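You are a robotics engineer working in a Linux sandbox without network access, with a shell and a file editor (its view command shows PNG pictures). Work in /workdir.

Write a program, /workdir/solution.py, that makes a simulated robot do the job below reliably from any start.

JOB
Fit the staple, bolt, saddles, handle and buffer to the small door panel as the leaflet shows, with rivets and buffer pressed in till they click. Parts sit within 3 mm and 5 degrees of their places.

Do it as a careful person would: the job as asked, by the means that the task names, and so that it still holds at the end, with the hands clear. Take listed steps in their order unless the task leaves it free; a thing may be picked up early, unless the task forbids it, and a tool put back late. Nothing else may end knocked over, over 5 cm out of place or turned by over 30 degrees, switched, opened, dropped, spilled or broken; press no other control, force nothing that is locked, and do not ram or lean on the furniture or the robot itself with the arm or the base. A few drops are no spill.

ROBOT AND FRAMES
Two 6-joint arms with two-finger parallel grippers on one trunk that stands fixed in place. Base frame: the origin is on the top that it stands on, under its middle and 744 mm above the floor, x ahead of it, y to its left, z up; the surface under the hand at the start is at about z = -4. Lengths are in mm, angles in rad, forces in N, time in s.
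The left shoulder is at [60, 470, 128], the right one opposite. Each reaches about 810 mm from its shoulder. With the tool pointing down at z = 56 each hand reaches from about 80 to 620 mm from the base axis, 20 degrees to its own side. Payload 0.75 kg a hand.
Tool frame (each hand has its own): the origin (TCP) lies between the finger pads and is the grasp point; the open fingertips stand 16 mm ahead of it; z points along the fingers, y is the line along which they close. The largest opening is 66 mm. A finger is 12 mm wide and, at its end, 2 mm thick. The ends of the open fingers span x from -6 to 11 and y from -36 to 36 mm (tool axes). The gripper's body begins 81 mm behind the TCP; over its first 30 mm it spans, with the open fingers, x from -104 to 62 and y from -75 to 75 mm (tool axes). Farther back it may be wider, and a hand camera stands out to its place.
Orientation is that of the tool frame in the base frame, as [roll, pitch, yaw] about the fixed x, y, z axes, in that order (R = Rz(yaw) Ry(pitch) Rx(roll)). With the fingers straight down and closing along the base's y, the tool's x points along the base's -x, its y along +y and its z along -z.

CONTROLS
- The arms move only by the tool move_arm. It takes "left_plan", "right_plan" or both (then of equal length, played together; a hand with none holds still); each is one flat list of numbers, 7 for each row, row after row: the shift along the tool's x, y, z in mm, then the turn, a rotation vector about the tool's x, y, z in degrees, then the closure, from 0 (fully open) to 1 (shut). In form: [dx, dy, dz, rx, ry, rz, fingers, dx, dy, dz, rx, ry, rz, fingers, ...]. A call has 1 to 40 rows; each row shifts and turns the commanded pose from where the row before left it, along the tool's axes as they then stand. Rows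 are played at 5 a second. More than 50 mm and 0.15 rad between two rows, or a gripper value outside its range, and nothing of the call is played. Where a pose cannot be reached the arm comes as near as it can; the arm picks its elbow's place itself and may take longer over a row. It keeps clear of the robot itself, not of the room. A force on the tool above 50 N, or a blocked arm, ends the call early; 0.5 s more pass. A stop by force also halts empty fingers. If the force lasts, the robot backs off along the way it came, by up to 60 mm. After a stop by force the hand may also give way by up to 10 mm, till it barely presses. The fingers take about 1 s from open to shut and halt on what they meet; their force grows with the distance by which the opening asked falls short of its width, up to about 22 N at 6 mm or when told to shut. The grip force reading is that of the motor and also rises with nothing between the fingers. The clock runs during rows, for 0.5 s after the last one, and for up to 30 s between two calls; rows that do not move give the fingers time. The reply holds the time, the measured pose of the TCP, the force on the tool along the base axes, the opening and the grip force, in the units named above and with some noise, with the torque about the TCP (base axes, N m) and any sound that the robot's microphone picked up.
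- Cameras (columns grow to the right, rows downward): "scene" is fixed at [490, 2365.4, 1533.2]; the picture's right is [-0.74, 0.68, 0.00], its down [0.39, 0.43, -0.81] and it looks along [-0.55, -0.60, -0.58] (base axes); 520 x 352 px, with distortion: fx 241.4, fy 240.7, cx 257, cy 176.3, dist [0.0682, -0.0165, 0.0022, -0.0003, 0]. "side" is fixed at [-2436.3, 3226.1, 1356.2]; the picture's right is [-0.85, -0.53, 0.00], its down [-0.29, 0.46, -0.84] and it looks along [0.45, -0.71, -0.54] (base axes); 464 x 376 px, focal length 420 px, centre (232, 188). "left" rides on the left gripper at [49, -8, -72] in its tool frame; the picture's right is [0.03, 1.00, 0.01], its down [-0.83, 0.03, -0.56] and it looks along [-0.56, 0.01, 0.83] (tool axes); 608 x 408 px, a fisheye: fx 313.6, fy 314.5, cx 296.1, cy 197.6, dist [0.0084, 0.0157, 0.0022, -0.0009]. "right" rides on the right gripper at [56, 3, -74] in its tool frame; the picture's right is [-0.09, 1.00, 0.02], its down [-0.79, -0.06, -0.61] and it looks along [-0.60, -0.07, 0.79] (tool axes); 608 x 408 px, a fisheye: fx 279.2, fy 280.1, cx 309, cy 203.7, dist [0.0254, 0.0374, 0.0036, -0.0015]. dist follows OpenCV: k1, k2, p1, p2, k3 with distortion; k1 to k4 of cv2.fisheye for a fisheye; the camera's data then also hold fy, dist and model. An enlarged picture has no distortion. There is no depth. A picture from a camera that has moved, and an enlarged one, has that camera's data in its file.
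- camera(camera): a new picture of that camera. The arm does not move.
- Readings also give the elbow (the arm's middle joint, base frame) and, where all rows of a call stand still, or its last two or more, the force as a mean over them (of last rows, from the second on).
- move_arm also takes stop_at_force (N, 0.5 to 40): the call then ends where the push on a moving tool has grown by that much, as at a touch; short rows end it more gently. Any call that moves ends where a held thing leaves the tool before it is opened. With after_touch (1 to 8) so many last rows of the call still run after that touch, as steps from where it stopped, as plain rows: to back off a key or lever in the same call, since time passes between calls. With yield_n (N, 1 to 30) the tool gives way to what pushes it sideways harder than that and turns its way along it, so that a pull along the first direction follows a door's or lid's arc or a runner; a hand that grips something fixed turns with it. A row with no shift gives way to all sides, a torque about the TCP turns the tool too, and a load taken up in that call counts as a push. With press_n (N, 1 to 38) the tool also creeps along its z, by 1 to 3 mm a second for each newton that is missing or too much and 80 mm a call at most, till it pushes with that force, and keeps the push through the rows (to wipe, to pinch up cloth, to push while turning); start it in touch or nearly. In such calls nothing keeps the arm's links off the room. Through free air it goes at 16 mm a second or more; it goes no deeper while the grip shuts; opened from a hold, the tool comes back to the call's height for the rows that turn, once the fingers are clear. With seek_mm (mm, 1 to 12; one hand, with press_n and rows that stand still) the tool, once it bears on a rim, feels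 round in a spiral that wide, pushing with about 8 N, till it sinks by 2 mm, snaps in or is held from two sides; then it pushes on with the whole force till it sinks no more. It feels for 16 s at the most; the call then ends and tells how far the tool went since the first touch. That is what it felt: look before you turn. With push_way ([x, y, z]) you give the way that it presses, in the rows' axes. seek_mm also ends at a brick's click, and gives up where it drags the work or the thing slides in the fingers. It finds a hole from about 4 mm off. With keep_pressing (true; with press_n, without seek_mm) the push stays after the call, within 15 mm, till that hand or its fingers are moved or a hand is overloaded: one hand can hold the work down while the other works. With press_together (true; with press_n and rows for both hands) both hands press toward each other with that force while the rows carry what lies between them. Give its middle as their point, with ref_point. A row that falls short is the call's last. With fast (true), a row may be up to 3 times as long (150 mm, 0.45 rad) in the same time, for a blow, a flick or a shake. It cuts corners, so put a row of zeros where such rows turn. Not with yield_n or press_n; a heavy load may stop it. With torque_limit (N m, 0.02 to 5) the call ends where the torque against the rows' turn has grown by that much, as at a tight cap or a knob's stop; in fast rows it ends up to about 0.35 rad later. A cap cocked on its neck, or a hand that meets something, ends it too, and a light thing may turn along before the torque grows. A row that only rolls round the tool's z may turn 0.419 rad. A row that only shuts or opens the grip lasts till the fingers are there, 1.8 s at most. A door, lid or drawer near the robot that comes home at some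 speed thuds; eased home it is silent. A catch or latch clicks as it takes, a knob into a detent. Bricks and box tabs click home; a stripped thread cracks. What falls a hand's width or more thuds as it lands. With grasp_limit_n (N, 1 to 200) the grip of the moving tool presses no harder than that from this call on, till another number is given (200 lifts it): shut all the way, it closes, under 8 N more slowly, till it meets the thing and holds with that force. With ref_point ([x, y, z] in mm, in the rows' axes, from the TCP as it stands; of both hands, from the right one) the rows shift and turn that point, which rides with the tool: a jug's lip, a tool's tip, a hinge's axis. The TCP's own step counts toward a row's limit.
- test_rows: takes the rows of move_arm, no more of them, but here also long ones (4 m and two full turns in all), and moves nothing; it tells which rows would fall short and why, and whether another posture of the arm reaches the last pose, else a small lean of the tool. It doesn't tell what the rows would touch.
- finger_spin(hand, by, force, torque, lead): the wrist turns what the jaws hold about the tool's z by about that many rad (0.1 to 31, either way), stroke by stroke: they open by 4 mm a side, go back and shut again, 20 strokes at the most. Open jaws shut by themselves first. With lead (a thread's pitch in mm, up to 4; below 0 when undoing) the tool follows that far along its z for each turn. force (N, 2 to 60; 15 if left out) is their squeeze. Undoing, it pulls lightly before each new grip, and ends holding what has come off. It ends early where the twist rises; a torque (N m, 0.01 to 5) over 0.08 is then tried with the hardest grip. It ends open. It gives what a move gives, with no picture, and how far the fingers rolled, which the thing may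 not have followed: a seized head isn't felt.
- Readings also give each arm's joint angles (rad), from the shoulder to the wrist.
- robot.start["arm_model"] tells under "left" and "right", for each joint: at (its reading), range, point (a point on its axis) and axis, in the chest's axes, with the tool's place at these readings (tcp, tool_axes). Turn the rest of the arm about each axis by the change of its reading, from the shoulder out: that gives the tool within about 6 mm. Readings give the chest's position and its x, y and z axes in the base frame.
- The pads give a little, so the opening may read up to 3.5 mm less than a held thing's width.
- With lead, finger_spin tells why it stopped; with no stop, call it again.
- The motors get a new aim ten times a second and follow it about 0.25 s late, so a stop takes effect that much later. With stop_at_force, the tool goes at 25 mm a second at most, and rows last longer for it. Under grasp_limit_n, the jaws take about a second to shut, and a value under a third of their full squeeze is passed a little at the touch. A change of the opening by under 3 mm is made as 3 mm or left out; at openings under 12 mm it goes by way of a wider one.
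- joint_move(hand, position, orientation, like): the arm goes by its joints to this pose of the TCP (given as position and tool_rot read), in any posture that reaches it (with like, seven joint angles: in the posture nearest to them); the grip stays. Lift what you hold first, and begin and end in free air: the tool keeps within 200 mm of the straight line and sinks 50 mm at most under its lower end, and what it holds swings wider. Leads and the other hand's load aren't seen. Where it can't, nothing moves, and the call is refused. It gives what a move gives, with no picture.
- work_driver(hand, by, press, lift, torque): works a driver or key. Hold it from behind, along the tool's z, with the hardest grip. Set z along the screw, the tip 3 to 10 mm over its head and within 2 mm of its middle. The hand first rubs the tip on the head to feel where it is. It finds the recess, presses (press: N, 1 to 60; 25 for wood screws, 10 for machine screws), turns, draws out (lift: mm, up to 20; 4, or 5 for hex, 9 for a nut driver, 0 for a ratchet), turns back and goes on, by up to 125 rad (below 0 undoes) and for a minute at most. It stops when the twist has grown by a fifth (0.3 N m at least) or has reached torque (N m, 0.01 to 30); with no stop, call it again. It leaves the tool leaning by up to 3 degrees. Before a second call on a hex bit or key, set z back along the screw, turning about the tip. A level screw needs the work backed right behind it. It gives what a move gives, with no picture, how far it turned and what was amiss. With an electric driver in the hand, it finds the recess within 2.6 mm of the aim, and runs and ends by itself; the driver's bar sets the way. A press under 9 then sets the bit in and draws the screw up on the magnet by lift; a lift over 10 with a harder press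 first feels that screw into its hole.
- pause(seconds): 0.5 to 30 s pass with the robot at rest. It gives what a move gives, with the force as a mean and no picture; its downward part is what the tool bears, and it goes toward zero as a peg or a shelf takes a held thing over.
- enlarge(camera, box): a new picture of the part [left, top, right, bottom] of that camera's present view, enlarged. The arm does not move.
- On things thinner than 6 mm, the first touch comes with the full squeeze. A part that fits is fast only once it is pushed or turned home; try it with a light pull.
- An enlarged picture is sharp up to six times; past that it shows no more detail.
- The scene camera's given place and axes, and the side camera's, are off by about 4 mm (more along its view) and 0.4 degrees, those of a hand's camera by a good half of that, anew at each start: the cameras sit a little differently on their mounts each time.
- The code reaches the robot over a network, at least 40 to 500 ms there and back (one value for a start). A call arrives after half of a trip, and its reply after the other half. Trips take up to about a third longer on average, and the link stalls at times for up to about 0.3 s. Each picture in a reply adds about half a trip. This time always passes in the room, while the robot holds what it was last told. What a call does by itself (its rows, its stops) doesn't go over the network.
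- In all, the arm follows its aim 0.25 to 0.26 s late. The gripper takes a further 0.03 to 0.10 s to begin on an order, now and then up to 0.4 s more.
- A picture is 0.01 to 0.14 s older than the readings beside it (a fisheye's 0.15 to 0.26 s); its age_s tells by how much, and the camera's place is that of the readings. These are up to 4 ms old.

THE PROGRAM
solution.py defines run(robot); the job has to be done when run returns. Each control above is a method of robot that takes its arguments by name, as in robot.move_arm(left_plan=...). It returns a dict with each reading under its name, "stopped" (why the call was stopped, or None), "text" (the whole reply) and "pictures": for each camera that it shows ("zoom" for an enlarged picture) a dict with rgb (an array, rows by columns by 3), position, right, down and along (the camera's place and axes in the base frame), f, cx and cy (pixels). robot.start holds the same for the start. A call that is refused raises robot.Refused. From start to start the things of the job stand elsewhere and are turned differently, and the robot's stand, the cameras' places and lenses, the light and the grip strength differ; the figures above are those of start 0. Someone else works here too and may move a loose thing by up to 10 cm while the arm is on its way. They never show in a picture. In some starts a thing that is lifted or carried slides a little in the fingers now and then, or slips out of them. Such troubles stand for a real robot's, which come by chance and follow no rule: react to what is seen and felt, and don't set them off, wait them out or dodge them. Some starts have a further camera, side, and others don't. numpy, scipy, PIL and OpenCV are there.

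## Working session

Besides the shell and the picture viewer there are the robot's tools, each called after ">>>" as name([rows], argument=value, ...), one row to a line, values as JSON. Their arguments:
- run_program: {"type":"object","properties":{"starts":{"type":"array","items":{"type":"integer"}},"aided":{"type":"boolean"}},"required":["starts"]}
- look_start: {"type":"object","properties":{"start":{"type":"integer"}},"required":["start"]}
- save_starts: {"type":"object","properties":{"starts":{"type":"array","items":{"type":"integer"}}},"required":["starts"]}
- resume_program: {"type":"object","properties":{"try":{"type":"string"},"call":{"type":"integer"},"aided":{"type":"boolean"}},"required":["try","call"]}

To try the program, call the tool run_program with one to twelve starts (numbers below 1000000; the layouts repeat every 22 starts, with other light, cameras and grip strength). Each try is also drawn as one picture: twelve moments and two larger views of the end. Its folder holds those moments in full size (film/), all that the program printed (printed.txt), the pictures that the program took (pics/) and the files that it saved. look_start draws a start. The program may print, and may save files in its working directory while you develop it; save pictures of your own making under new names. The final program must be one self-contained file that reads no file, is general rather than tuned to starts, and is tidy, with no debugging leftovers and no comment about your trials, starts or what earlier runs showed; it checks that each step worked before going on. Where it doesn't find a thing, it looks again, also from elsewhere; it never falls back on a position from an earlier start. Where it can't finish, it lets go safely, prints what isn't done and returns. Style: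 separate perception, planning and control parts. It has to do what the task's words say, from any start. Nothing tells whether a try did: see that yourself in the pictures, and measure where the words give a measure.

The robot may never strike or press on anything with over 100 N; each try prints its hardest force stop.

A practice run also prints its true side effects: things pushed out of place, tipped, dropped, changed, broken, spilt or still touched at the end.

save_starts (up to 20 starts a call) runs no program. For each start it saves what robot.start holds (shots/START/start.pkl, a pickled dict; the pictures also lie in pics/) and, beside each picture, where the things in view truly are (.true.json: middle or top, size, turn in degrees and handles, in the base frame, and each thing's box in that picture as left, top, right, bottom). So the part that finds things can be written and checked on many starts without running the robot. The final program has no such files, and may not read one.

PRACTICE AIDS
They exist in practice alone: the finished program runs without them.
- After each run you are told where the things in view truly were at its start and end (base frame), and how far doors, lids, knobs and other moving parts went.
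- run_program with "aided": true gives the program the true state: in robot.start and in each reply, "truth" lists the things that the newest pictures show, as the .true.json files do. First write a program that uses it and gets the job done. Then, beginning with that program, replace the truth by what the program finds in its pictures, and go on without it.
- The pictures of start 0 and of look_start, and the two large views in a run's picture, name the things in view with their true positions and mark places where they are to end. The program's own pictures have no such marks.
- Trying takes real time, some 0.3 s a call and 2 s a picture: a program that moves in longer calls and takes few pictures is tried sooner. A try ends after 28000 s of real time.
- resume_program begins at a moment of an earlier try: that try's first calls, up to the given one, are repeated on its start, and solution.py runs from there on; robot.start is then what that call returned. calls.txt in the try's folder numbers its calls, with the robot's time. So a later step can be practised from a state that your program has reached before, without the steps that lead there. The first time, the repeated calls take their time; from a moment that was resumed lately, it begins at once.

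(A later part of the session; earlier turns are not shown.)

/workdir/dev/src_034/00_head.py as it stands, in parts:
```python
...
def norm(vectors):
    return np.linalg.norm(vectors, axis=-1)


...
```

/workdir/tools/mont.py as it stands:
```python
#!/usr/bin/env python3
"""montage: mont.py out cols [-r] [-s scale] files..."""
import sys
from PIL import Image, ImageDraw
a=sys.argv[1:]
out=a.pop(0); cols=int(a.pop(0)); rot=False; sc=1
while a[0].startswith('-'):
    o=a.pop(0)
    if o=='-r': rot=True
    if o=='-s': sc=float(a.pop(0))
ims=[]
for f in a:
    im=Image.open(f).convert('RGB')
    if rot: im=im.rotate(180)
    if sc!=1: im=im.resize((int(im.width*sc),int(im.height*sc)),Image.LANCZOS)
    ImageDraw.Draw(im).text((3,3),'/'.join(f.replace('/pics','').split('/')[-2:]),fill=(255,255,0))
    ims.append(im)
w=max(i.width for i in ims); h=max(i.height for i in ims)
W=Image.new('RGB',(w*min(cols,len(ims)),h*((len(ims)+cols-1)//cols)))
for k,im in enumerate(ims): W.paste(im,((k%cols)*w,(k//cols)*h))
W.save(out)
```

>>> run_program(starts=[99992,99993,99994,99995,99996,99997,99998,99999,100000,100001,500017,777777], aided=false)

```text
start 99992: the program ran to its end; ended at 1055 s after 610 calls; force stops 0; side effects: none; picture: runs/037_start99992/film.png
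truly, at the start (base frame, mm): wide-footed staple middle [261.0, -213.0, 4.0], turned -6.0 degrees; heavy hasp bolt middle [513.0, 385.0, -3.0], turned 126.0 degrees; bolt saddle middle [140.0, -362.0, -2.0], turned -101.0 degrees; pull handle middle [124.0, 228.0, 9.0], turned -92.0 degrees; brass rivet middle [455.0, -153.0, -5.0], turned -88.0 degrees; brass rivet middle [136.0, -285.0, -5.0], turned -173.0 degrees; brass rivet middle [408.0, -211.0, -5.0], turned 32.0 degrees; brass rivet middle [528.0, -280.0, -5.0], turned 28.0 degrees; brass rivet middle [446.0, 17.0, -5.0], turned 126.0 degrees; brass rivet middle [199.0, -416.0, -5.0], turned 176.0 degrees; brass rivet middle [359.0, -259.0, -5.0], turned -11.0 degrees; brass rivet middle [534.0, -319.0, -5.0], turned 31.0 degrees; rubber buffer middle [425.0, -302.0, 0.0], turned -69.0 degrees; hinge carton middle [174.0, 723.0, 1.0], turned 173.0 degrees
truly, at the end (base frame, mm): wide-footed staple middle [280.0, -83.0, 32.0], turned 93.0 degrees; heavy hasp bolt middle [294.0, -87.0, 25.0], turned -87.0 degrees; bolt saddle middle [331.0, -128.0, 26.0], turned 94.0 degrees; bolt saddle middle [325.0, -24.0, 26.0], turned -87.0 degrees; pull handle middle [288.0, 52.0, 37.0], turned -87.0 degrees; brass rivet middle [353.0, -127.0, 16.0], turned -41.0 degrees; brass rivet middle [281.0, -105.0, 16.0], turned -91.0 degrees; brass rivet middle [347.0, -23.0, 16.0], turned -41.0 degrees; brass rivet middle [237.0, 49.0, 16.0], turned -153.0 degrees; brass rivet middle [309.0, -129.0, 16.0], turned 157.0 degrees; rubber buffer middle [233.0, -130.0, 22.0], turned -34.0 degrees; small door panel middle [292.0, -27.0, 10.0], turned -87.0 degrees; hinge carton middle [174.0, 723.0, 1.0], turned 173.0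 degrees
Setback: the left arm stopped in row 5 (left hand): the held thing left the tool; the commanded pose is now the measured one
Setback: the right arm stopped in row 4 (right hand): the held thing left the tool; the commanded pose is now the measured one
All parts are fitted, and the rivets and the buffer have clicked.

start 99993: the program ran to its end; ended at 1116 s after 587 calls; force stops 0; side effects: none; picture: runs/037_start99993/film.png
truly, at the start (base frame, mm): wide-footed staple middle [329.0, -250.0, 6.0], turned -10.0 degrees; heavy hasp bolt middle [409.0, 311.0, 7.0], turned -75.0 degrees; bolt saddle middle [420.0, 37.0, 0.0], turned 142.0 degrees; bolt saddle middle [436.0, -359.0, 0.0], turned 151.0 degrees; pull handle middle [251.0, 272.0, 11.0], turned 37.0 degrees; brass rivet middle [68.0, -159.0, -3.0], turned -79.0 degrees; brass rivet middle [384.0, -227.0, -3.0], turned -75.0 degrees; brass rivet middle [397.0, -287.0, -3.0], turned -107.0 degrees; brass rivet middle [300.0, -393.0, -3.0], turned 81.0 degrees; brass rivet middle [306.0, -349.0, -3.0], turned -96.0 degrees; brass rivet middle [317.0, -521.0, -3.0], turned -173.0 degrees; brass rivet middle [350.0, -412.0, -3.0], turned -110.0 degrees; rubber buffer middle [27.0, -322.0, 2.0], turned 60.0 degrees; hinge carton middle [273.0, 738.0, 16.0], turned -16.0 degrees
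truly, at the end (base frame, mm): wide-footed staple middle [246.0, -75.0, 33.0], turned 84.0 degrees; heavy hasp bolt middle [259.0, -81.0, 27.0], turned -96.0 degrees; bolt saddle middle [289.0, -127.0, 28.0], turned 84.0 degrees; bolt saddle middle [300.0, -24.0, 28.0], turned -97.0 degrees; pull handle middle [276.0, 56.0, 39.0], turned -96.0 degrees; brass rivet middle [268.0, -125.0, 18.0], turned 160.0 degrees; brass rivet middle [244.0, -97.0, 18.0], turned -60.0 degrees; rubber buffer middle [192.0, -113.0, 23.0], turned -165.0 degrees; hinge carton middle [273.0, 738.0, 16.0], turned -16.0 degrees; small door panel middle [267.0, -22.0, 12.0], turned -96.0 degrees
All parts are fitted, and the rivets and the buffer have clicked.

start 99994: the program ran to its end; ended at 1105 s after 573 calls; force stops 0; side effects: none; picture: runs/037_start99994/film.png
truly, at the start (base frame, mm): wide-footed staple middle [273.0, -403.0, 3.0], turned -160.0 degrees; bolt saddle middle [484.0, -116.0, -3.0], turned 57.0 degrees; bolt saddle middle [403.0, -237.0, -3.0], turned -52.0 degrees; pull handle middle [291.0, 266.0, 8.0], turned -11.0 degrees; brass rivet middle [202.0, -169.0, -6.0], turned -86.0 degrees; brass rivet middle [238.0, -315.0, -6.0], turned 94.0 degrees; brass rivet middle [216.0, -99.0, -6.0], turned -94.0 degrees; brass rivet middle [501.0, -314.0, -6.0], turned -65.0 degrees; brass rivet middle [424.0, -156.0, -5.0], turned -144.0 degrees; brass rivet middle [386.0, -193.0, -5.0], turned 110.0 degrees; brass rivet middle [484.0, 138.0, -5.0], turned -73.0 degrees; brass rivet middle [168.0, -122.0, -5.0], turned 177.0 degrees; rubber buffer middle [504.0, -203.0, -1.0], turned -10.0 degrees; hinge carton middle [206.0,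 775.0, -1.0], turned -6.0 degrees
truly, at the end (base frame, mm): wide-footed staple middle [319.0, -31.0, 31.0], turned 94.0 degrees; heavy hasp bolt middle [332.0, -35.0, 25.0], turned -87.0 degrees; bolt saddle middle [371.0, -77.0, 26.0], turned 94.0 degrees; bolt saddle middle [364.0, 28.0, 26.0], turned -86.0 degrees; pull handle middle [326.0, 104.0, 36.0], turned -87.0 degrees; brass rivet middle [393.0, -75.0, 15.0], turned -61.0 degrees; brass rivet middle [342.0, 27.0, 15.0], turned 178.0 degrees; brass rivet middle [349.0, -78.0, 15.0], turned 169.0 degrees; rubber buffer middle [272.0, -79.0, 21.0], turned -161.0 degrees; small door panel middle [331.0, 25.0, 10.0], turned -86.0 degrees
Setback: the right arm stopped in row 6 (right hand): the held thing left the tool; the commanded pose is now the measured one
All parts are fitted, and the rivets and the buffer have clicked.

start 99995: the program ran to its end; ended at 1207 s after 667 calls; force stops 0; side effects: none; picture: runs/037_start99995/film.png
truly, at the start (base frame, mm): wide-footed staple middle [366.0, -347.0, 10.0], turned -113.0 degrees; heavy hasp bolt middle [427.0, 297.0, 10.0], turned -167.0 degrees; bolt saddle middle [80.0, -108.0, 4.0], turned 12.0 degrees; bolt saddle middle [515.0, -228.0, 4.0], turned -169.0 degrees; pull handle middle [112.0, 145.0, 15.0], turned -151.0 degrees; brass rivet middle [172.0, -104.0, 2.0], turned 79.0 degrees; brass rivet middle [458.0, -275.0, 2.0], turned 14.0 degrees; brass rivet middle [234.0, -275.0, 2.0], turned -32.0 degrees; brass rivet middle [483.0, -25.0, 2.0], turned 63.0 degrees; brass rivet middle [140.0, -259.0, 2.0], turned 28.0 degrees; brass rivet middle [524.0, -302.0, 2.0], turned -153.0 degrees; brass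 rivet middle [367.0, -224.0, 2.0], turned -62.0 degrees; brass rivet middle [419.0, -275.0, 2.0], turned -66.0 degrees; rubber buffer middle [404.0, -223.0, 6.0], turned -135.0 degrees; hinge carton middle [226.0, 730.0, 6.0], turned -8.0 degrees
truly, at the end (base frame, mm): wide-footed staple middle [314.0, -79.0, 38.0], turned 92.0 degrees; heavy hasp bolt middle [328.0, -84.0, 32.0], turned -88.0 degrees; bolt saddle middle [361.0, -21.0, 32.0], turned -88.0 degrees; bolt saddle middle [365.0, -125.0, 32.0], turned -88.0 degrees; pull handle middle [326.0, 56.0, 43.0], turned 92.0 degrees; brass rivet middle [376.0, 58.0, 22.0], turned 38.0 degrees; brass rivet middle [343.0, -126.0, 22.0], turned -65.0 degrees; rubber buffer middle [266.0, -125.0, 28.0], turned 169.0 degrees; hinge carton middle [226.0, 730.0, 6.0], turned -8.0 degrees; small door panel middle [328.0, -23.0, 17.0], turned -88.0 degrees
All parts are fitted, and the rivets and the buffer have clicked.

start 99996: the program ran to its end; ended at 1210 s after 609 calls; force stops 0; side effects: none; picture: runs/037_start99996/film.png
truly, at the start (base frame, mm): wide-footed staple middle [455.0, -334.0, 3.0], turned -131.0 degrees; heavy hasp bolt middle [302.0, 460.0, -4.0], turned -159.0 degrees; bolt saddle middle [137.0, -249.0, -3.0], turned 69.0 degrees; pull handle middle [226.0, 273.0, 8.0], turned 38.0 degrees; brass rivet middle [351.0, -282.0, -6.0], turned 166.0 degrees; brass rivet middle [177.0, -360.0, -6.0], turned 108.0 degrees; brass rivet middle [398.0, -215.0, -6.0], turned -77.0 degrees; brass rivet middle [295.0, -205.0, -6.0], turned -62.0 degrees; brass rivet middle [508.0, -379.0, -6.0], turned -2.0 degrees; brass rivet middle [406.0, -299.0, -6.0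], turned 151.0 degrees; brass rivet middle [102.0, -133.0, -6.0], turned -11.0 degrees; brass rivet middle [414.0, -412.0, -6.0], turned 127.0 degrees; rubber buffer middle [357.0, -243.0, -1.0], turned -118.0 degrees; small door panel middle [266.0, -11.0, 10.0], turned -88.0 degrees; door leaflet middle [531.0, 5.0, 124.0], turned -89.0 degrees
truly, at the end (base frame, mm): wide-footed staple middle [252.0, -68.0, 32.0], turned 92.0 degrees; heavy hasp bolt middle [266.0, -73.0, 26.0], turned -88.0 degrees; bolt saddle middle [304.0, -117.0, 26.0], turned 93.0 degrees; bolt saddle middle [301.0, -8.0, 26.0], turned 92.0 degrees; pull handle middle [263.0, 72.0, 38.0], turned -88.0 degrees; brass rivet middle [323.0, -7.0, 16.0], turned -18.0 degrees; brass rivet middle [316.0, 74.0, 16.0], turned -22.0 degrees; brass rivet middle [210.0, 70.0, 16.0], turned -141.0 degrees; brass rivet middle [251.0, -45.0, 16.0], turned 167.0 degrees; brass rivet middle [252.0, -92.0, 16.0], turned -50.0 degrees; brass rivet middle [327.0, -116.0, 16.0], turned -35.0 degrees; brass rivet middle [282.0, -118.0, 16.0], turned 159.0 degrees; rubber buffer middle [201.0, -117.0, 22.0], turned -163.0 degrees; small door panel middle [266.0, -11.0, 10.0], turned -88.0 degrees; hinge carton middle [163.0, 742.0, -2.0], turned -8.0 degrees
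All parts are fitted, and the rivets and the buffer have clicked.

start 99997: the program ran to its end; ended at 1410 s after 633 calls; force stops 0; side effects: none; picture: runs/037_start99997/film.png
truly, at the start (base frame, mm): wide-footed staple middle [440.0, -276.0, 7.0], turned -71.0 degrees; heavy hasp bolt middle [412.0, 294.0, 3.0], turned 118.0 degrees; bolt saddle middle [169.0, -296.0, 1.0], turned 79.0 degrees; bolt saddle middle [537.0, -371.0, 1.0], turned -119.0 degrees; pull handle middle [183.0, 222.0, 12.0], turned 1.0 degrees; brass rivet middle [185.0, -176.0, -1.0], turned -14.0 degrees; brass rivet middle [325.0, -405.0, -1.0], turned 39.0 degrees; brass rivet middle [439.0, -358.0, -1.0], turned -80.0 degrees; brass rivet middle [349.0, -452.0, -1.0], turned 143.0 degrees; brass rivet middle [469.0, -75.0, -1.0], turned 82.0 degrees; brass rivet middle [139.0, -132.0, -1.0], turned 161.0 degrees; brass rivet middle [122.0, -329.0, -1.0], turned 15.0 degrees; rubber buffer middle [224.0, -434.0, 3.0], turned 126.0 degrees; hinge carton middle [180.0, 727.0, 4.0], turned -6.0 degrees
truly, at the end (base frame, mm): wide-footed staple middle [293.0, -78.0, 35.0], turned -86.0 degrees; heavy hasp bolt middle [307.0, -81.0, 29.0], turned -86.0 degrees; bolt saddle middle [338.0, -18.0, 29.0], turned -86.0 degrees; bolt saddle middle [345.0, -122.0, 29.0], turned -86.0 degrees; pull handle middle [300.0, 57.0, 40.0], turned -86.0 degrees; brass rivet middle [324.0, -123.0, 19.0], turned 148.0 degrees; brass rivet middle [367.0, -120.0, 19.0], turned -41.0 degrees; brass rivet middle [359.0, -17.0, 19.0], turned 169.0 degrees; brass rivet middle [292.0, -55.0, 19.0], turned 174.0 degrees; rubber buffer middle [247.0, -124.0, 25.0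], turned -161.0 degrees; hinge carton middle [180.0, 727.0, 4.0], turned -6.0 degrees; small door panel middle [306.0, -22.0, 14.0], turned -86.0 degrees
Setback: the staple does not go into its seat
Setback: the right arm fell short
Setback: the right arm fell short
All parts are fitted, and the rivets and the buffer have clicked.

start 99998: the program ran to its end; ended at 1301 s after 676 calls; force stops 0; side effects: none; picture: runs/037_start99998/film.png
truly, at the start (base frame, mm): wide-footed staple middle [161.0, -370.0, 13.0], turned -73.0 degrees; heavy hasp bolt middle [432.0, 306.0, 15.0], turned 94.0 degrees; bolt saddle middle [497.0, -340.0, 6.0], turned -128.0 degrees; bolt saddle middle [45.0, -169.0, 6.0], turned -136.0 degrees; pull handle middle [180.0, 282.0, 18.0], turned -120.0 degrees; brass rivet middle [125.0, -75.0, 3.0], turned 124.0 degrees; brass rivet middle [405.0, -359.0, 3.0], turned 123.0 degrees; brass rivet middle [390.0, -313.0, 3.0], turned 36.0 degrees; brass rivet middle [350.0, -216.0, 3.0], turned -109.0 degrees; rubber buffer middle [196.0, -215.0, 8.0], turned 35.0 degrees; hinge carton middle [163.0, 754.0, 7.0], turned -4.0 degrees
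truly, at the end (base frame, mm): wide-footed staple middle [311.0, -52.0, 44.0], turned 96.0 degrees; heavy hasp bolt middle [328.0, -56.0, 37.0], turned -84.0 degrees; bolt saddle middle [359.0, 17.0, 38.0], turned 96.0 degrees; bolt saddle middle [372.0, -100.0, 38.0], turned -84.0 degrees; pull handle middle [313.0, 100.0, 50.0], turned 96.0 degrees; rubber buffer middle [261.0, -108.0, 33.0], turned 174.0 degrees; small door panel middle [322.0, 11.0, 20.0], turned -84.0 degrees; hinge carton middle [163.0, 754.0, 7.0], turned -4.0 degrees
Setback: the right arm stopped in row 8 (right hand): the held thing left the tool; the commanded pose is now the measured one
All parts are fitted, and the rivets and the buffer have clicked.

start 99999: the program ran to its end; ended at 1301 s after 639 calls; force stops 0; side effects: none; picture: runs/037_start99999/film.png
truly, at the start (base frame, mm): wide-footed staple middle [368.0, -280.0, 9.0], turned -26.0 degrees; heavy hasp bolt middle [379.0, 296.0, 6.0], turned -1.0 degrees; bolt saddle middle [226.0, -506.0, 3.0], turned -177.0 degrees; pull handle middle [127.0, 245.0, 14.0], turned 156.0 degrees; brass rivet middle [234.0, -222.0, 0.0], turned -55.0 degrees; brass rivet middle [277.0, -224.0, 0.0], turned -47.0 degrees; brass rivet middle [397.0, -196.0, 0.0], turned -44.0 degrees; brass rivet middle [376.0, -140.0, 1.0], turned 106.0 degrees; brass rivet middle [357.0, -227.0, 1.0], turned 165.0 degrees; brass rivet middle [341.0, -490.0, 1.0], turned 27.0 degrees; brass rivet middle [205.0, -312.0, 1.0], turned 108.0 degrees; rubber buffer middle [249.0, -393.0, 5.0], turned -31.0 degrees; hinge carton middle [251.0, 730.0, 5.0], turned -17.0 degrees
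truly, at the end (base frame, mm): wide-footed staple middle [216.0, -85.0, 38.0], turned 84.0 degrees; heavy hasp bolt middle [229.0, -93.0, 32.0], turned -97.0 degrees; bolt saddle middle [273.0, -33.0, 32.0], turned -96.0 degrees; bolt saddle middle [261.0, -140.0, 32.0], turned -97.0 degrees; pull handle middle [249.0, 51.0, 44.0], turned 84.0 degrees; brass rivet middle [238.0, -138.0, 22.0], turned -169.0 degrees; brass rivet middle [213.0, -108.0, 22.0], turned -90.0 degrees; rubber buffer middle [160.0, -125.0, 28.0], turned -155.0 degrees; hinge carton middle [251.0, 730.0, 5.0], turned -17.0 degrees; small door panel middle [239.0, -30.0, 16.0], turned -97.0 degrees; door leaflet middle [545.0, -59.0, 138.0], turned -96.0 degrees
Setback: the right arm stopped in row 4 (right hand): the held thing left the tool; the commanded pose is now the measured one
All parts are fitted, and the rivets and the buffer have clicked.

start 100000: the program ran to its end; ended at 1151 s after 617 calls; force stops 0; side effects: none; picture: runs/037_start100000/film.png
truly, at the start (base frame, mm): wide-footed staple middle [97.0, -205.0, 3.0], turned 46.0 degrees; heavy hasp bolt middle [367.0, 419.0, -2.0], turned -125.0 degrees; bolt saddle middle [341.0, -416.0, -3.0], turned -13.0 degrees; bolt saddle middle [457.0, -242.0, -3.0], turned -172.0 degrees; pull handle middle [190.0, 397.0, 9.0], turned -17.0 degrees; brass rivet middle [382.0, -201.0, -5.0], turned -119.0 degrees; brass rivet middle [338.0, -227.0, -5.0], turned -169.0 degrees; brass rivet middle [186.0, -212.0, -5.0], turned 7.0 degrees; brass rivet middle [332.0, -173.0, -5.0], turned -89.0 degrees; brass rivet middle [321.0, -335.0, -5.0], turned 90.0 degrees; brass rivet middle [232.0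, -151.0, -5.0], turned -97.0 degrees; brass rivet middle [269.0, -158.0, -5.0], turned -178.0 degrees; brass rivet middle [178.0, -338.0, -5.0], turned 66.0 degrees; rubber buffer middle [513.0, -310.0, -1.0], turned 5.0 degrees; door leaflet middle [549.0, 103.0, 118.0], turned -89.0 degrees
truly, at the end (base frame, mm): wide-footed staple middle [253.0, -28.0, 32.0], turned 96.0 degrees; heavy hasp bolt middle [267.0, -32.0, 26.0], turned -84.0 degrees; bolt saddle middle [297.0, 36.0, 27.0], turned -85.0 degrees; bolt saddle middle [308.0, -72.0, 27.0], turned -84.0 degrees; pull handle middle [254.0, 113.0, 38.0], turned 96.0 degrees; brass rivet middle [255.0, -51.0, 16.0], turned -118.0 degrees; brass rivet middle [286.0, -75.0, 16.0], turned 163.0 degrees; rubber buffer middle [206.0, -79.0, 22.0], turned -150.0 degrees; door leaflet middle [549.0, 103.0, 118.0], turned -89.0 degrees; small door panel middle [263.0, 31.0, 10.0], turned -84.0 degrees
All parts are fitted, and the rivets and the buffer have clicked.

start 100001: the program ran to its end; ended at 1153 s after 541 calls; force stops 0; side effects: none; picture: runs/037_start100001/film.png
truly, at the start (base frame, mm): wide-footed staple middle [90.0, -279.0, 7.0], turned -26.0 degrees; heavy hasp bolt middle [490.0, 271.0, 3.0], turned 81.0 degrees; bolt saddle middle [438.0, -288.0, 1.0], turned -133.0 degrees; bolt saddle middle [354.0, -426.0, 1.0], turned -98.0 degrees; pull handle middle [236.0, 328.0, 12.0], turned -112.0 degrees; brass rivet middle [350.0, -363.0, -2.0], turned 174.0 degrees; brass rivet middle [483.0, -177.0, -2.0], turned -77.0 degrees; brass rivet middle [498.0, -119.0, -2.0], turned 101.0 degrees; brass rivet middle [353.0, -225.0, -2.0], turned -27.0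 degrees; brass rivet middle [189.0, 36.0, -2.0], turned -175.0 degrees; brass rivet middle [134.0, -11.0, -2.0], turned -81.0 degrees; brass rivet middle [548.0, -312.0, -2.0], turned -29.0 degrees; brass rivet middle [383.0, -320.0, -2.0], turned -86.0 degrees; rubber buffer middle [159.0, -126.0, 3.0], turned -54.0 degrees; hinge carton middle [344.0, 723.0, 2.0], turned 164.0 degrees; brown mailer right inner wall middle [311.0, 854.0, -4.0], turned to 0.0 degrees (shut 90.0, open 0.0)
truly, at the end (base frame, mm): wide-footed staple middle [314.0, -92.0, 35.0], turned 83.0 degrees; heavy hasp bolt middle [328.0, -97.0, 29.0], turned -96.0 degrees; bolt saddle middle [370.0, -40.0, 29.0], turned -96.0 degrees; bolt saddle middle [358.0, -145.0, 29.0], turned -96.0 degrees; pull handle middle [345.0, 43.0, 41.0], turned 84.0 degrees; brass rivet middle [336.0, -143.0, 19.0], turned 153.0 degrees; brass rivet middle [293.0, 49.0, 19.0], turned -150.0 degrees; brass rivet middle [348.0, -37.0, 19.0], turned 164.0 degrees; brass rivet middle [392.0, -42.0, 19.0], turned -39.0 degrees; brass rivet middle [311.0, -114.0, 19.0], turned -74.0 degrees; rubber buffer middle [258.0, -131.0, 25.0], turned -176.0 degrees; hinge carton middle [344.0, 723.0, 2.0], turned 164.0 degrees; small door panel middle [336.0, -37.0, 13.0], turned -96.0 degrees
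truly, parts that move: brown mailer right inner wall turns from 90 (shut) to 0 (open) degrees: 0 at the start, 0 to 0 on the way, 0 at the end
Setback: the grip on the rivet failed
All parts are fitted, and the rivets and the buffer have clicked.

start 500017: the program ran to its end; ended at 1237 s after 642 calls; force stops 0; side effects: none; picture: runs/037_start500017/film.png
truly, at the start (base frame, mm): wide-footed staple middle [396.0, -223.0, 7.0], turned -134.0 degrees; heavy hasp bolt middle [365.0, 413.0, 3.0], turned 111.0 degrees; bolt saddle middle [411.0, -444.0, 1.0], turned 8.0 degrees; bolt saddle middle [139.0, -220.0, 1.0], turned -161.0 degrees; pull handle middle [460.0, 192.0, 13.0], turned -10.0 degrees; brass rivet middle [551.0, -364.0, -1.0], turned 98.0 degrees; brass rivet middle [152.0, -349.0, -1.0], turned -116.0 degrees; brass rivet middle [473.0, 59.0, -1.0], turned 105.0 degrees; brass rivet middle [486.0, -31.0, -1.0], turned -21.0 degrees; brass rivet middle [481.0, -198.0, -1.0], turned -27.0 degrees; brass rivet middle [422.0, -290.0, -1.0], turned 102.0 degrees; brass rivet middle [191.0, -145.0, -1.0], turned 63.0 degrees; brass rivet middle [504.0, -359.0, -1.0], turned 21.0 degrees; rubber buffer middle [238.0, -203.0, 4.0], turned 166.0 degrees; hinge carton middle [151.0, 757.0, 3.0], turned -3.0 degrees
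truly, at the end (base frame, mm): wide-footed staple middle [306.0, -43.0, 37.0], turned 97.0 degrees; heavy hasp bolt middle [321.0, -47.0, 30.0], turned -84.0 degrees; bolt saddle middle [363.0, -87.0, 31.0], turned -83.0 degrees; bolt saddle middle [350.0, 21.0, 31.0], turned 97.0 degrees; pull handle middle [306.0, 97.0, 42.0], turned -83.0 degrees; brass rivet middle [358.0, 104.0, 20.0], turned -12.0 degrees; brass rivet middle [340.0, -90.0, 20.0], turned 178.0 degrees; brass rivet middle [303.0, -20.0, 20.0], turned -167.0 degrees; rubber buffer middle [260.0, -95.0, 26.0], turned -149.0 degrees; small door panel middle [316.0, 15.0, 14.0], turned -83.0 degrees
Setback: the bolt cannot be set down as it sits in the hand
All parts are fitted, and the rivets and the buffer have clicked.

start 777777: the program ran to its end; ended at 1290 s after 573 calls; force stops 0; side effects: none; picture: runs/037_start777777/film.png
truly, at the start (base frame, mm): wide-footed staple middle [90.0, -279.0, 7.0], turned -26.0 degrees; heavy hasp bolt middle [490.0, 271.0, 3.0], turned 81.0 degrees; bolt saddle middle [438.0, -288.0, 1.0], turned -133.0 degrees; bolt saddle middle [354.0, -426.0, 1.0], turned -98.0 degrees; pull handle middle [236.0, 328.0, 12.0], turned -112.0 degrees; brass rivet middle [350.0, -363.0, -2.0], turned 174.0 degrees; brass rivet middle [484.0, -176.0, -2.0], turned -26.0 degrees; brass rivet middle [498.0, -117.0, -2.0], turned 101.0 degrees; brass rivet middle [353.0, -226.0, -2.0], turned -27.0 degrees; brass rivet middle [189.0, 37.0, -2.0], turned 133.0 degrees; brass rivet middle [135.0, -11.0, -2.0], turned -29.0 degrees; brass rivet middle [383.0, -320.0, -2.0], turned -86.0 degrees; rubber buffer middle [159.0, -126.0,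 3.0], turned -54.0 degrees; hinge carton middle [344.0, 723.0, 2.0], turned 164.0 degrees; small door panel middle [336.0, -37.0, 13.0], turned -96.0 degrees; brown mailer right inner wall middle [311.0, 854.0, -4.0], turned to 0.0 degrees (shut 90.0, open 0.0)
truly, at the end (base frame, mm): wide-footed staple middle [315.0, -89.0, 35.0], turned 84.0 degrees; heavy hasp bolt middle [328.0, -96.0, 29.0], turned -96.0 degrees; bolt saddle middle [371.0, -38.0, 29.0], turned -96.0 degrees; bolt saddle middle [359.0, -144.0, 29.0], turned -96.0 degrees; pull handle middle [346.0, 45.0, 41.0], turned 83.0 degrees; brass rivet middle [312.0, -113.0, 19.0], turned -75.0 degrees; brass rivet middle [294.0, 51.0, 19.0], turned -116.0 degrees; brass rivet middle [337.0, -142.0, 19.0], turned -178.0 degrees; rubber buffer middle [259.0, -129.0, 25.0], turned -177.0 degrees; hinge carton middle [344.0, 723.0, 2.0], turned 164.0 degrees; small door panel middle [337.0, -36.0, 13.0], turned -96.0 degrees
truly, parts that move: brown mailer right inner wall turns from 90 (shut) to 0 (open) degrees: 0 at the start, 0 to 0 on the way, 0 at the end
Setback: the rivet is no longer where it was
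Setback: the left arm stopped in row 7 (left hand): the held thing left the tool; the commanded pose is now the measured one
All parts are fitted, and the rivets and the buffer have clicked.
```

>>> save_starts(starts=[99992,99993,99994,99995,99996,99997,99998,99999,100000,100001,500017,777777])

```text
shots/99992: start.pkl, pics/000_scene.true.json, pics/000_right.true.json, pics/000_left.true.json, pics/000_side.true.json
shots/99993: start.pkl, pics/000_scene.true.json, pics/000_right.true.json, pics/000_left.true.json, pics/000_side.true.json
shots/99994: start.pkl, pics/000_scene.true.json, pics/000_right.true.json, pics/000_left.true.json, pics/000_side.true.json
shots/99995: start.pkl, pics/000_scene.true.json, pics/000_right.true.json, pics/000_left.true.json, pics/000_side.true.json
shots/99996: start.pkl, pics/000_scene.true.json, pics/000_right.true.json, pics/000_left.true.json, pics/000_side.true.json
shots/99997: start.pkl, pics/000_scene.true.json, pics/000_right.true.json, pics/000_left.true.json, pics/000_side.true.json
shots/99998: start.pkl, pics/000_scene.true.json, pics/000_right.true.json, pics/000_left.true.json, pics/000_side.true.json
shots/99999: start.pkl, pics/000_scene.true.json, pics/000_right.true.json, pics/000_left.true.json, pics/000_side.true.json
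shots/100000: start.pkl, pics/000_scene.true.json, pics/000_right.true.json, pics/000_left.true.json, pics/000_side.true.json
shots/100001: start.pkl, pics/000_scene.true.json, pics/000_right.true.json, pics/000_left.true.json, pics/000_side.true.json
shots/500017: start.pkl, pics/000_scene.true.json, pics/000_right.true.json, pics/000_left.true.json, pics/000_side.true.json
shots/777777: start.pkl, pics/000_scene.true.json, pics/000_right.true.json, pics/000_left.true.json, pics/000_side.true.json
```

```bash
cd /workdir && export OMP_NUM_THREADS=1; (timeout 570 python3 dev/t_end.py 37 99992 99993 99994 99995 99996 99997 > /tmp/e1.txt 2>&1 &  timeout 570 python3 dev/t_end.py 37 99998 99999 100000 100001 500017 777777 > /tmp/e2.txt 2>&1; wait); cat /tmp/e1.txt /tmp/e2.txt; python3 tools/mont.py /tmp/m37.jpg 3 /tmp/end{99992,99993,99994,99995,99996,99997,99998,99999,100000,100001,500017,777777}.jpg
cat > dev/chk37.py <<'E'
import numpy as np
S={int(l.split()[0]):float(l.split()[1]) for f in('/tmp/e1.txt','/tmp/e2.txt') for l in open(f) if l[0].isdigit()}
D={99992:([280,-83,32,93],[294,-87,25,-87],[331,-128,26,94],[325,-24,26,-87],[288,52,37,-87],[233,-130,22],[292,-27,10,-87]),
99993:([246,-75,33,84],[259,-81,27,-96],[289,-127,28,84],[300,-24,28,-97],[276,56,39,-96],[192,-113,23],[267,-22,12,-96]),
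99994:([319,-31,31,94],[332,-35,25,-87],[371,-77,26,94],[364,28,26,-86],[326,104,36,-87],[272,-79,21],[331,25,10,-86]),
99995:([314,-79,38,92],[328,-84,32,-88],[365,-125,32,-88],[361,-21,32,-88],[326,56,43,92],[266,-125,28],[328,-23,17,-88]),
99996:([252,-68,32,92],[266,-73,26,-88],[304,-117,26,93],[301,-8,26,92],[263,72,38,-88],[201,-117,22],[266,-11,10,-88]),
99997:([293,-78,35,-86],[307,-81,29,-86],[345,-122,29,-86],[338,-18,29,-86],[300,57,40,-86],[247,-124,25],[306,-22,14,-86]),
99998:([311,-52,44,96],[328,-56,37,-84],[372,-100,38,-84],[359,17,38,96],[313,100,50,96],[261,-108,33],[322,11,20,-84]),
99999:([216,-85,38,84],[229,-93,32,-97],[261,-140,32,-97],[273,-33,32,-96],[249,51,44,84],[160,-125,28],[239,-30,16,-97]),
100000:([253,-28,32,96],[267,-32,26,-84],[308,-72,27,-84],[297,36,27,-85],[254,113,38,96],[206,-79,22],[263,31,10,-84]),
100001:([314,-92,35,83],[328,-97,29,-96],[358,-145,29,-96],[370,-40,29,-96],[345,43,41,84],[258,-131,25],[336,-37,13,-96]),
500017:([306,-43,37,97],[321,-47,30,-84],[363,-87,31,-83],[350,21,31,97],[306,97,42,-83],[260,-95,26],[316,15,14,-83]),
777777:([315,-89,35,84],[328,-96,29,-96],[359,-144,29,-96],[371,-38,29,-96],[346,45,41,83],[259,-129,25],[337,-36,13,-96])}
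rel=[]
for k,(*parts,P) in D.items():
    a=np.radians(P[3]); R=np.array([[np.cos(a),np.sin(a),0],[-np.sin(a),np.cos(a),0],[0,0,1]])
    rel.append([R@(np.array(p[:3])-P[:3])/S.get(k,np.nan) for p in parts])
rel=np.array(rel); med=np.nanmedian(rel,0); print(med.round(1))
for k,r in zip(D,rel): print(k,np.linalg.norm(r-med,axis=1).round(1),[(p[3]-D[k][-1][3]+90)%180-90 for p in D[k][:5]])
E
python3 dev/chk37.py
```

```text
99992 0.937 0.99
99993 0.93 1.0
99994 0.945 1.0
99995 0.94 0.99
99996 0.98 0.96
99997 0.932 1.0
99998 1.056 0.99
99999 0.973 0.98
100000 0.979 1.0
100001 0.96 0.99
500017 0.979 1.0
777777 0.962 1.0
[[ 58.9 -16.7  22.6]
 [ 63.6  -2.3  16.2]
 [109.5  35.   16.8]
 [ -1.5  35.3  16.8]
 [-84.4   0.2  28.6]
 [105.8 -70.   12.3]]
99992 [1.2 1.2 1.1 0.3 0.2 1.6] [0, 0, 1, 0, 0]
99993 [0.2 0.6 0.6 0.5 0.8 0.4] [0, 0, 0, -1, 0]
99994 [0.8 1.2 1.2 0.8 1.3 0.7] [0, -1, 0, 0, -1]
99995 [0.4 1.3 1.1 1.  1.1 0.7] [0, 0, 0, 0, 0]
99996 [1.4 0.4 0.5 0.8 0.5 0.1] [0, 0, 1, 0, 0]
99997 [1.4 1.1 1.1 1.1 1.2 1.4] [0, 0, 0, 0, 0]
99998 [0.7 1.3 1.2 0.6 0.4 0.8] [0, 0, 0, 0, 0]
99999 [0.1 1.9 1.3 0.5 0.6 1.7] [1, 0, 0, 1, 1]
100000 [0.3 0.9 0.6 0.6 0.6 0.3] [0, 0, 0, -1, 0]
100001 [0.6 0.9 0.4 1.  0.9 0.7] [-1, 0, 0, 0, 0]
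500017 [1.8 0.4 0.6 0.7 0.2 1.3] [0, -1, 0, 0, 0]
777777 [1.8 0.9 0.6 0.2 0.7 1.3] [0, 0, 0, 0, -1]
```

View /tmp/m37.jpg

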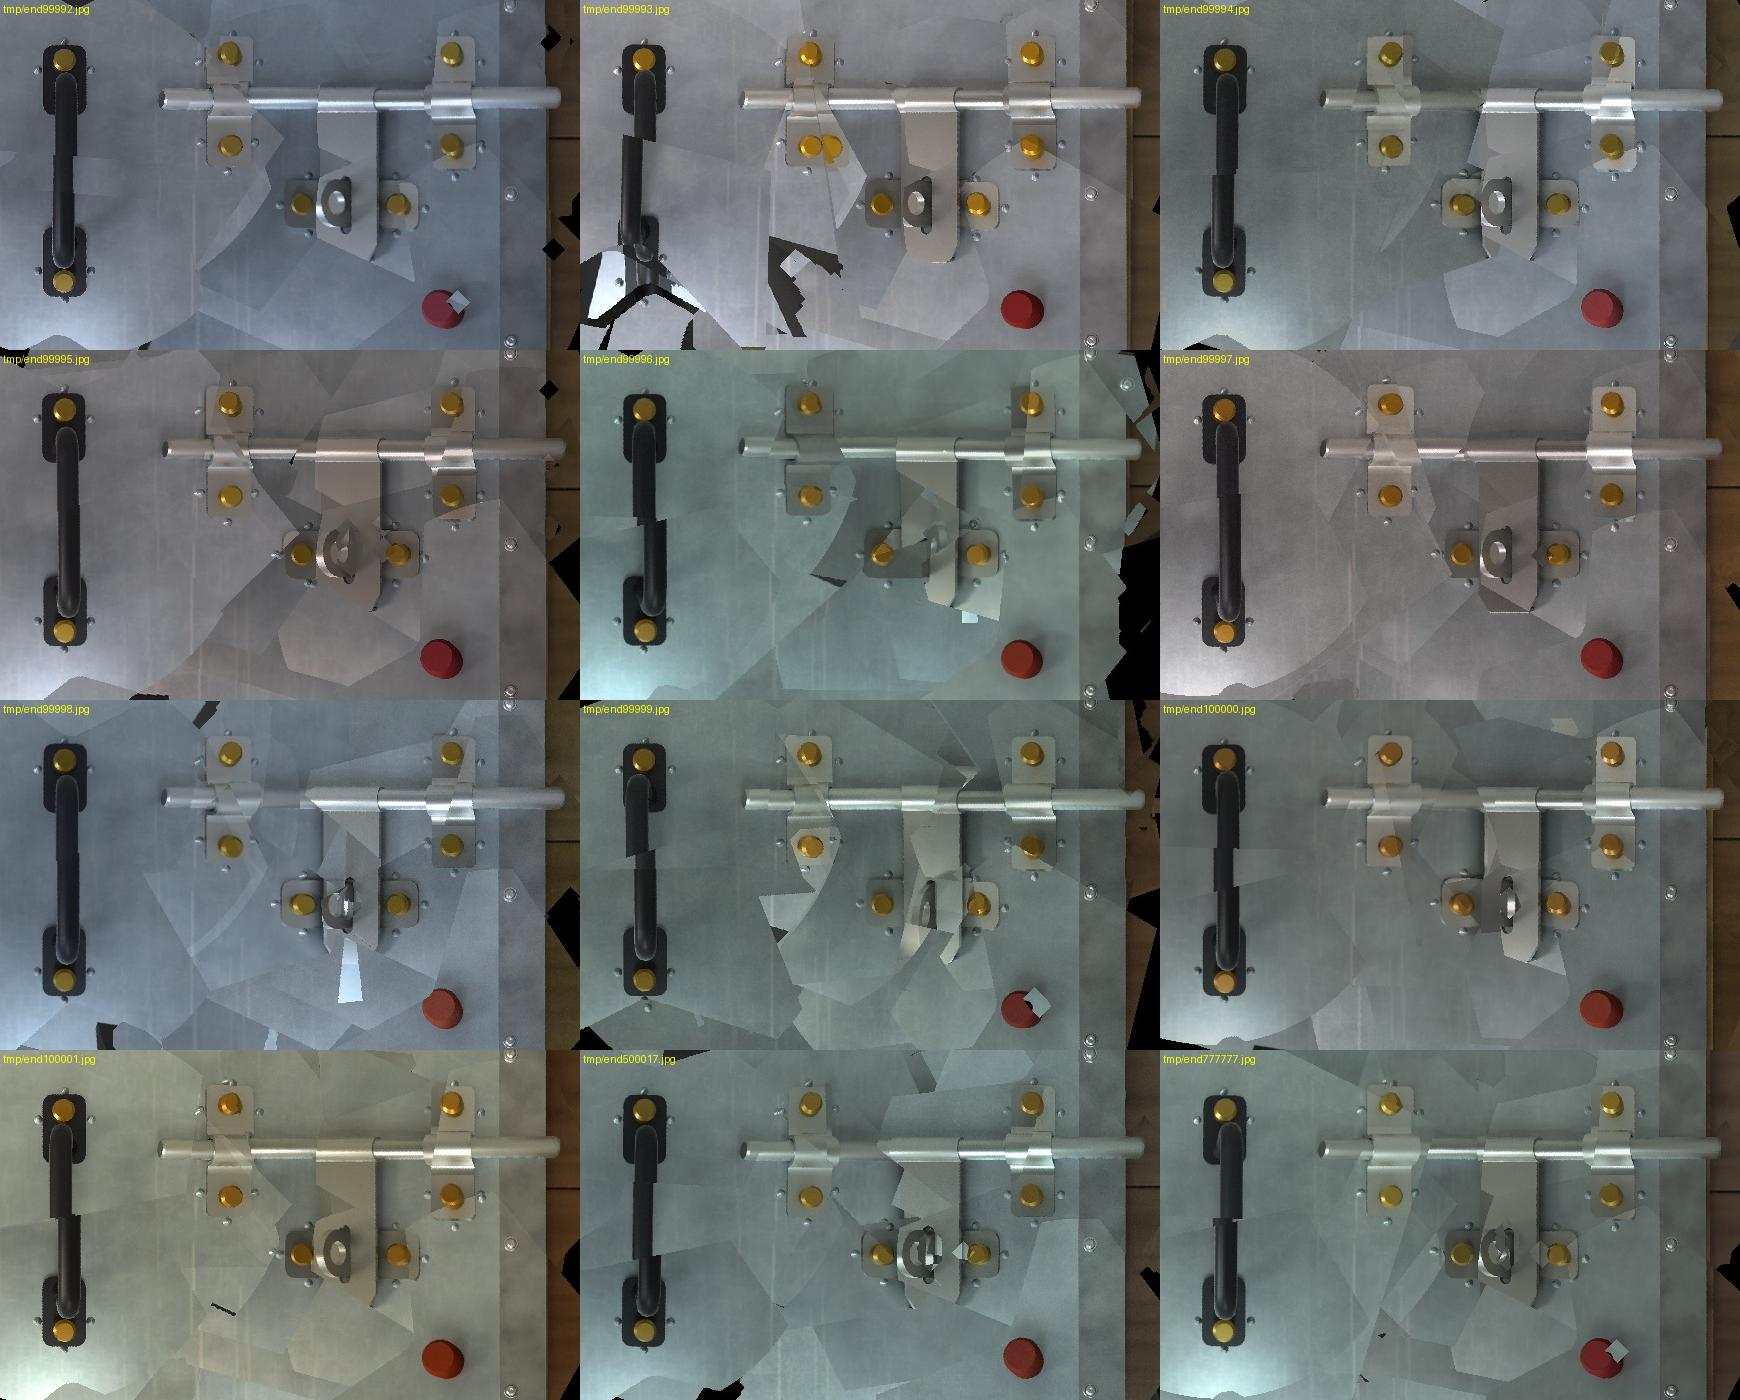

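```bash
cd /workdir && python3 tools/mont.py /tmp/a.jpg 6 -s 0.45 $(ls runs/037_start99993/pics/*_zoom.png | sort -V | tail -18); grep -vE "s (move_arm|enlarge)$" runs/037_start99997/calls.txt | tr '\n' ';'; echo; awk 'NR>=60 && NR<=200 {printf "%s%s ", $1, substr($4,1,1)}' runs/037_start99997/calls.txt; echo; ls runs/037_start99997/pics/*_zoom.png | sort -V | sed -n 36,90p | xargs -n1 basename | cut -d_ -f1 | tr '\n' ' '
```

```text
1 2.3 s joint_move;2 4.6 s joint_move;106 239.7 s joint_move;200 455.0 s joint_move;504 1111.8 s joint_move;509 1129.5 s joint_move;515 1147.5 s joint_move;520 1161.5 s joint_move;
60e 61m 62m 63e 64e 65e 66m 67m 68e 69m 70e 71m 72e 73m 74e 75m 76m 77e 78e 79m 80e 81m 82m 83m 84m 85m 86m 87e 88e 89m 90e 91e 92m 93e 94e 95m 96e 97e 98m 99e 100e 101m 102e 103e 104m 105m 106j 107m 108e 109m 110m 111m 112m 113m 114e 115e 116m 117e 118m 119m 120m 121m 122m 123m 124m 125m 126e 127e 128m 129m 130m 131m 132m 133m 134m 135m 136m 137e 138e 139m 140e 141m 142m 143m 144m 145m 146m 147m 148e 149e 150m 151m 152m 153m 154m 155m 156e 157e 158m 159e 160e 161m 162e 163m 164m 165m 166m 167m 168m 169e 170e 171m 172m 173m 174m 175m 176m 177m 178e 179e 180m 181e 182e 183m 184e 185m 186m 187m 188m 189m 190m 191m 192e 193m 194m 195m 196m 197m 198m 199m 200j 
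083 084 085 089 091 094 096 100 101 104 112 113 115 117 119 120 122 123 126 127 129 130 136 143 144 147 157 158 169 170 172 181 182 190 191 193 194 197 204 205 214 215 217 218 221 229 240 251 259 272 273 288 289 291 299 
```

View /tmp/a.jpg

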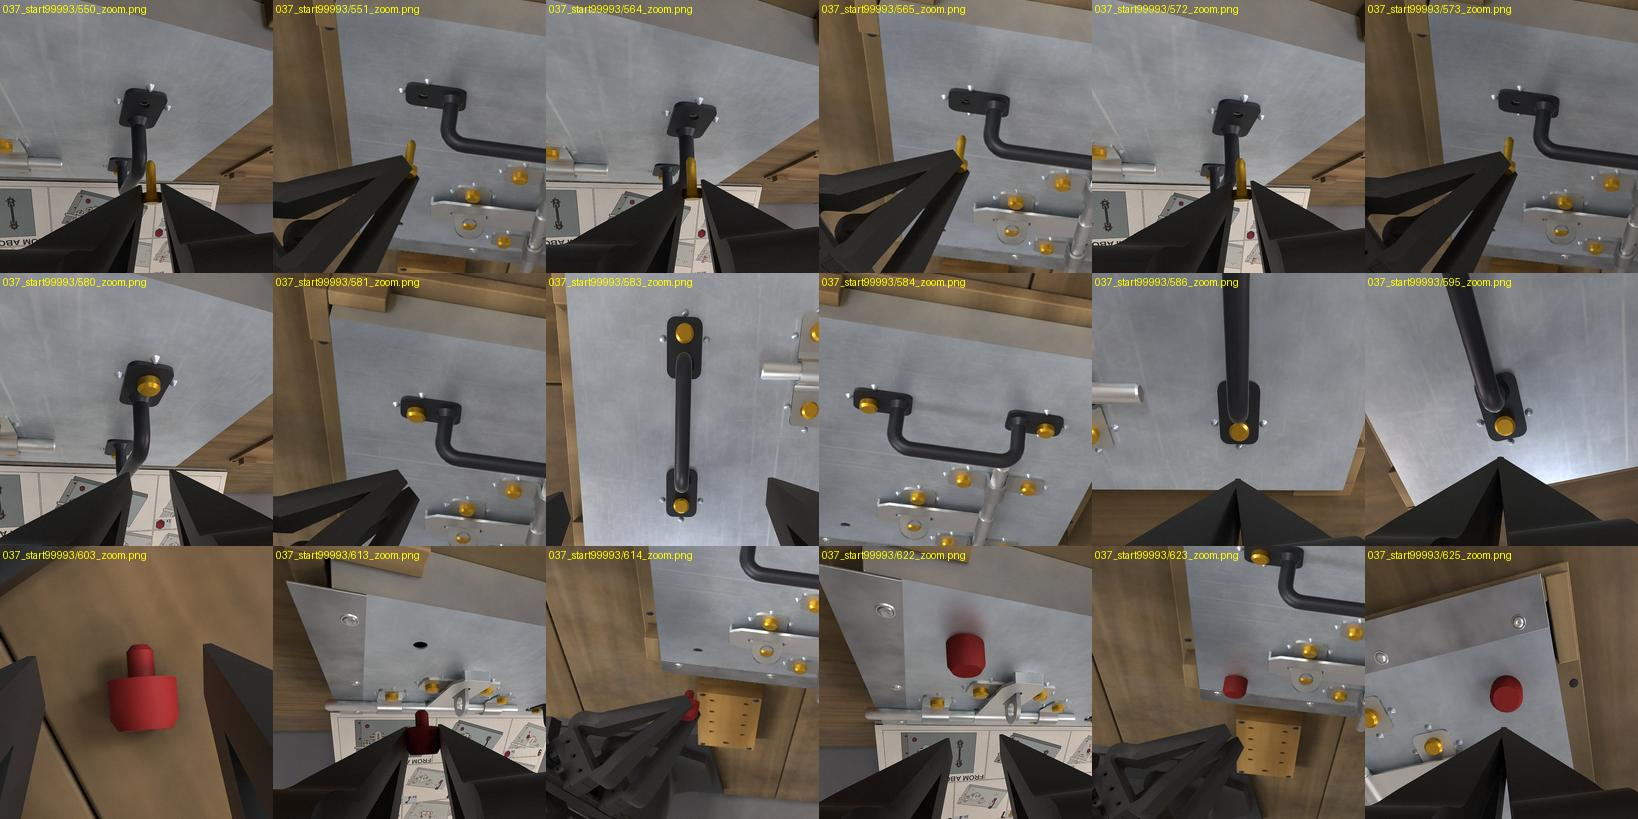

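```bash
cd /workdir && python3 tools/mont.py /tmp/a.jpg 5 -s 0.55 runs/037_start99997/pics/{104,112,113,115,117,119,120,122,123,129,130,136,147,157,158}_zoom.png; grep -n "def find_held" -A32 src/30_recognition.py
```

```text
172:def find_held(photos, kind, held):
173-    """The part in the hand that took the first photo. It may have slid, turned or rolled between the pads."""
174-    tool = photos[0].tool
175-    axes, pivot = tool[:3, :3], apply(tool, FINGERTIP - 4 * UP)
176-    step = np.clip(kind.radius / 40, 0.7, 1.5)
177-    span = np.arange(-9, 9.1, step)
178-
179-    def fit(guess, roll):
180-        spread = (1, 0.7, 1, roll, 0.06, 0.012)
181-        return refine(photos, kind, guess, spread, 1.2, pivot=pivot, axes=axes, wary=len(photos) == 1)
182-
183-    best = fit(tool @ held, 0.012)
184-    pitching, rolling = (1, block(span, 0, span), 0.012, 0.05), (0, block(0, span, span), 0.06, 0.1)
185-    for axis, shifts, roll, margin in (pitching, rolling, pitching):
186-        frames = np.array([nudged(best.pose, np.append(np.zeros(3), angle * DEG * axes[:, axis]), pivot)
187-                           for angle in range(-48, 49, 4)])
188-        guesses = best_guesses(photos[0], kind, frames, shifts @ axes.T, step, 3)
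189-        best = best.unless_beaten([fit(guess, roll) for _, guess in guesses], margin)
190-    if len(photos) > 1:
191-        askew = [refine(photos, kind, best.pose, (5, 5, 5, 0.2, 0.2, 0.2), slack) for slack in (2.5, 5)]
192-        best = best.unless_beaten(askew, 0.13)
193-    return best
194-
195-
196-def lying_spread(kind):
197-    """How far a lying part may be off a guess; the long bolt may rest aslant on something."""
198-    return (20, 20, 8, 0.2, 0.1, 0.3) if kind.name == "bolt" else (20, 20, 0.5, 0.02, 0.02, 0.5)
199-
200-
201-def tint(rgb, table):
202-    """For each material, how clearly (above 0) colours differ from the table's in its way."""
203-    red, green, blue = np.moveaxis(np.log((rgb + 8) / (table + 8)), -1, 0)
204-    yellow = (red + green) / 2 - blue + np.maximum(green - 0.15, 0) - 0.05
```

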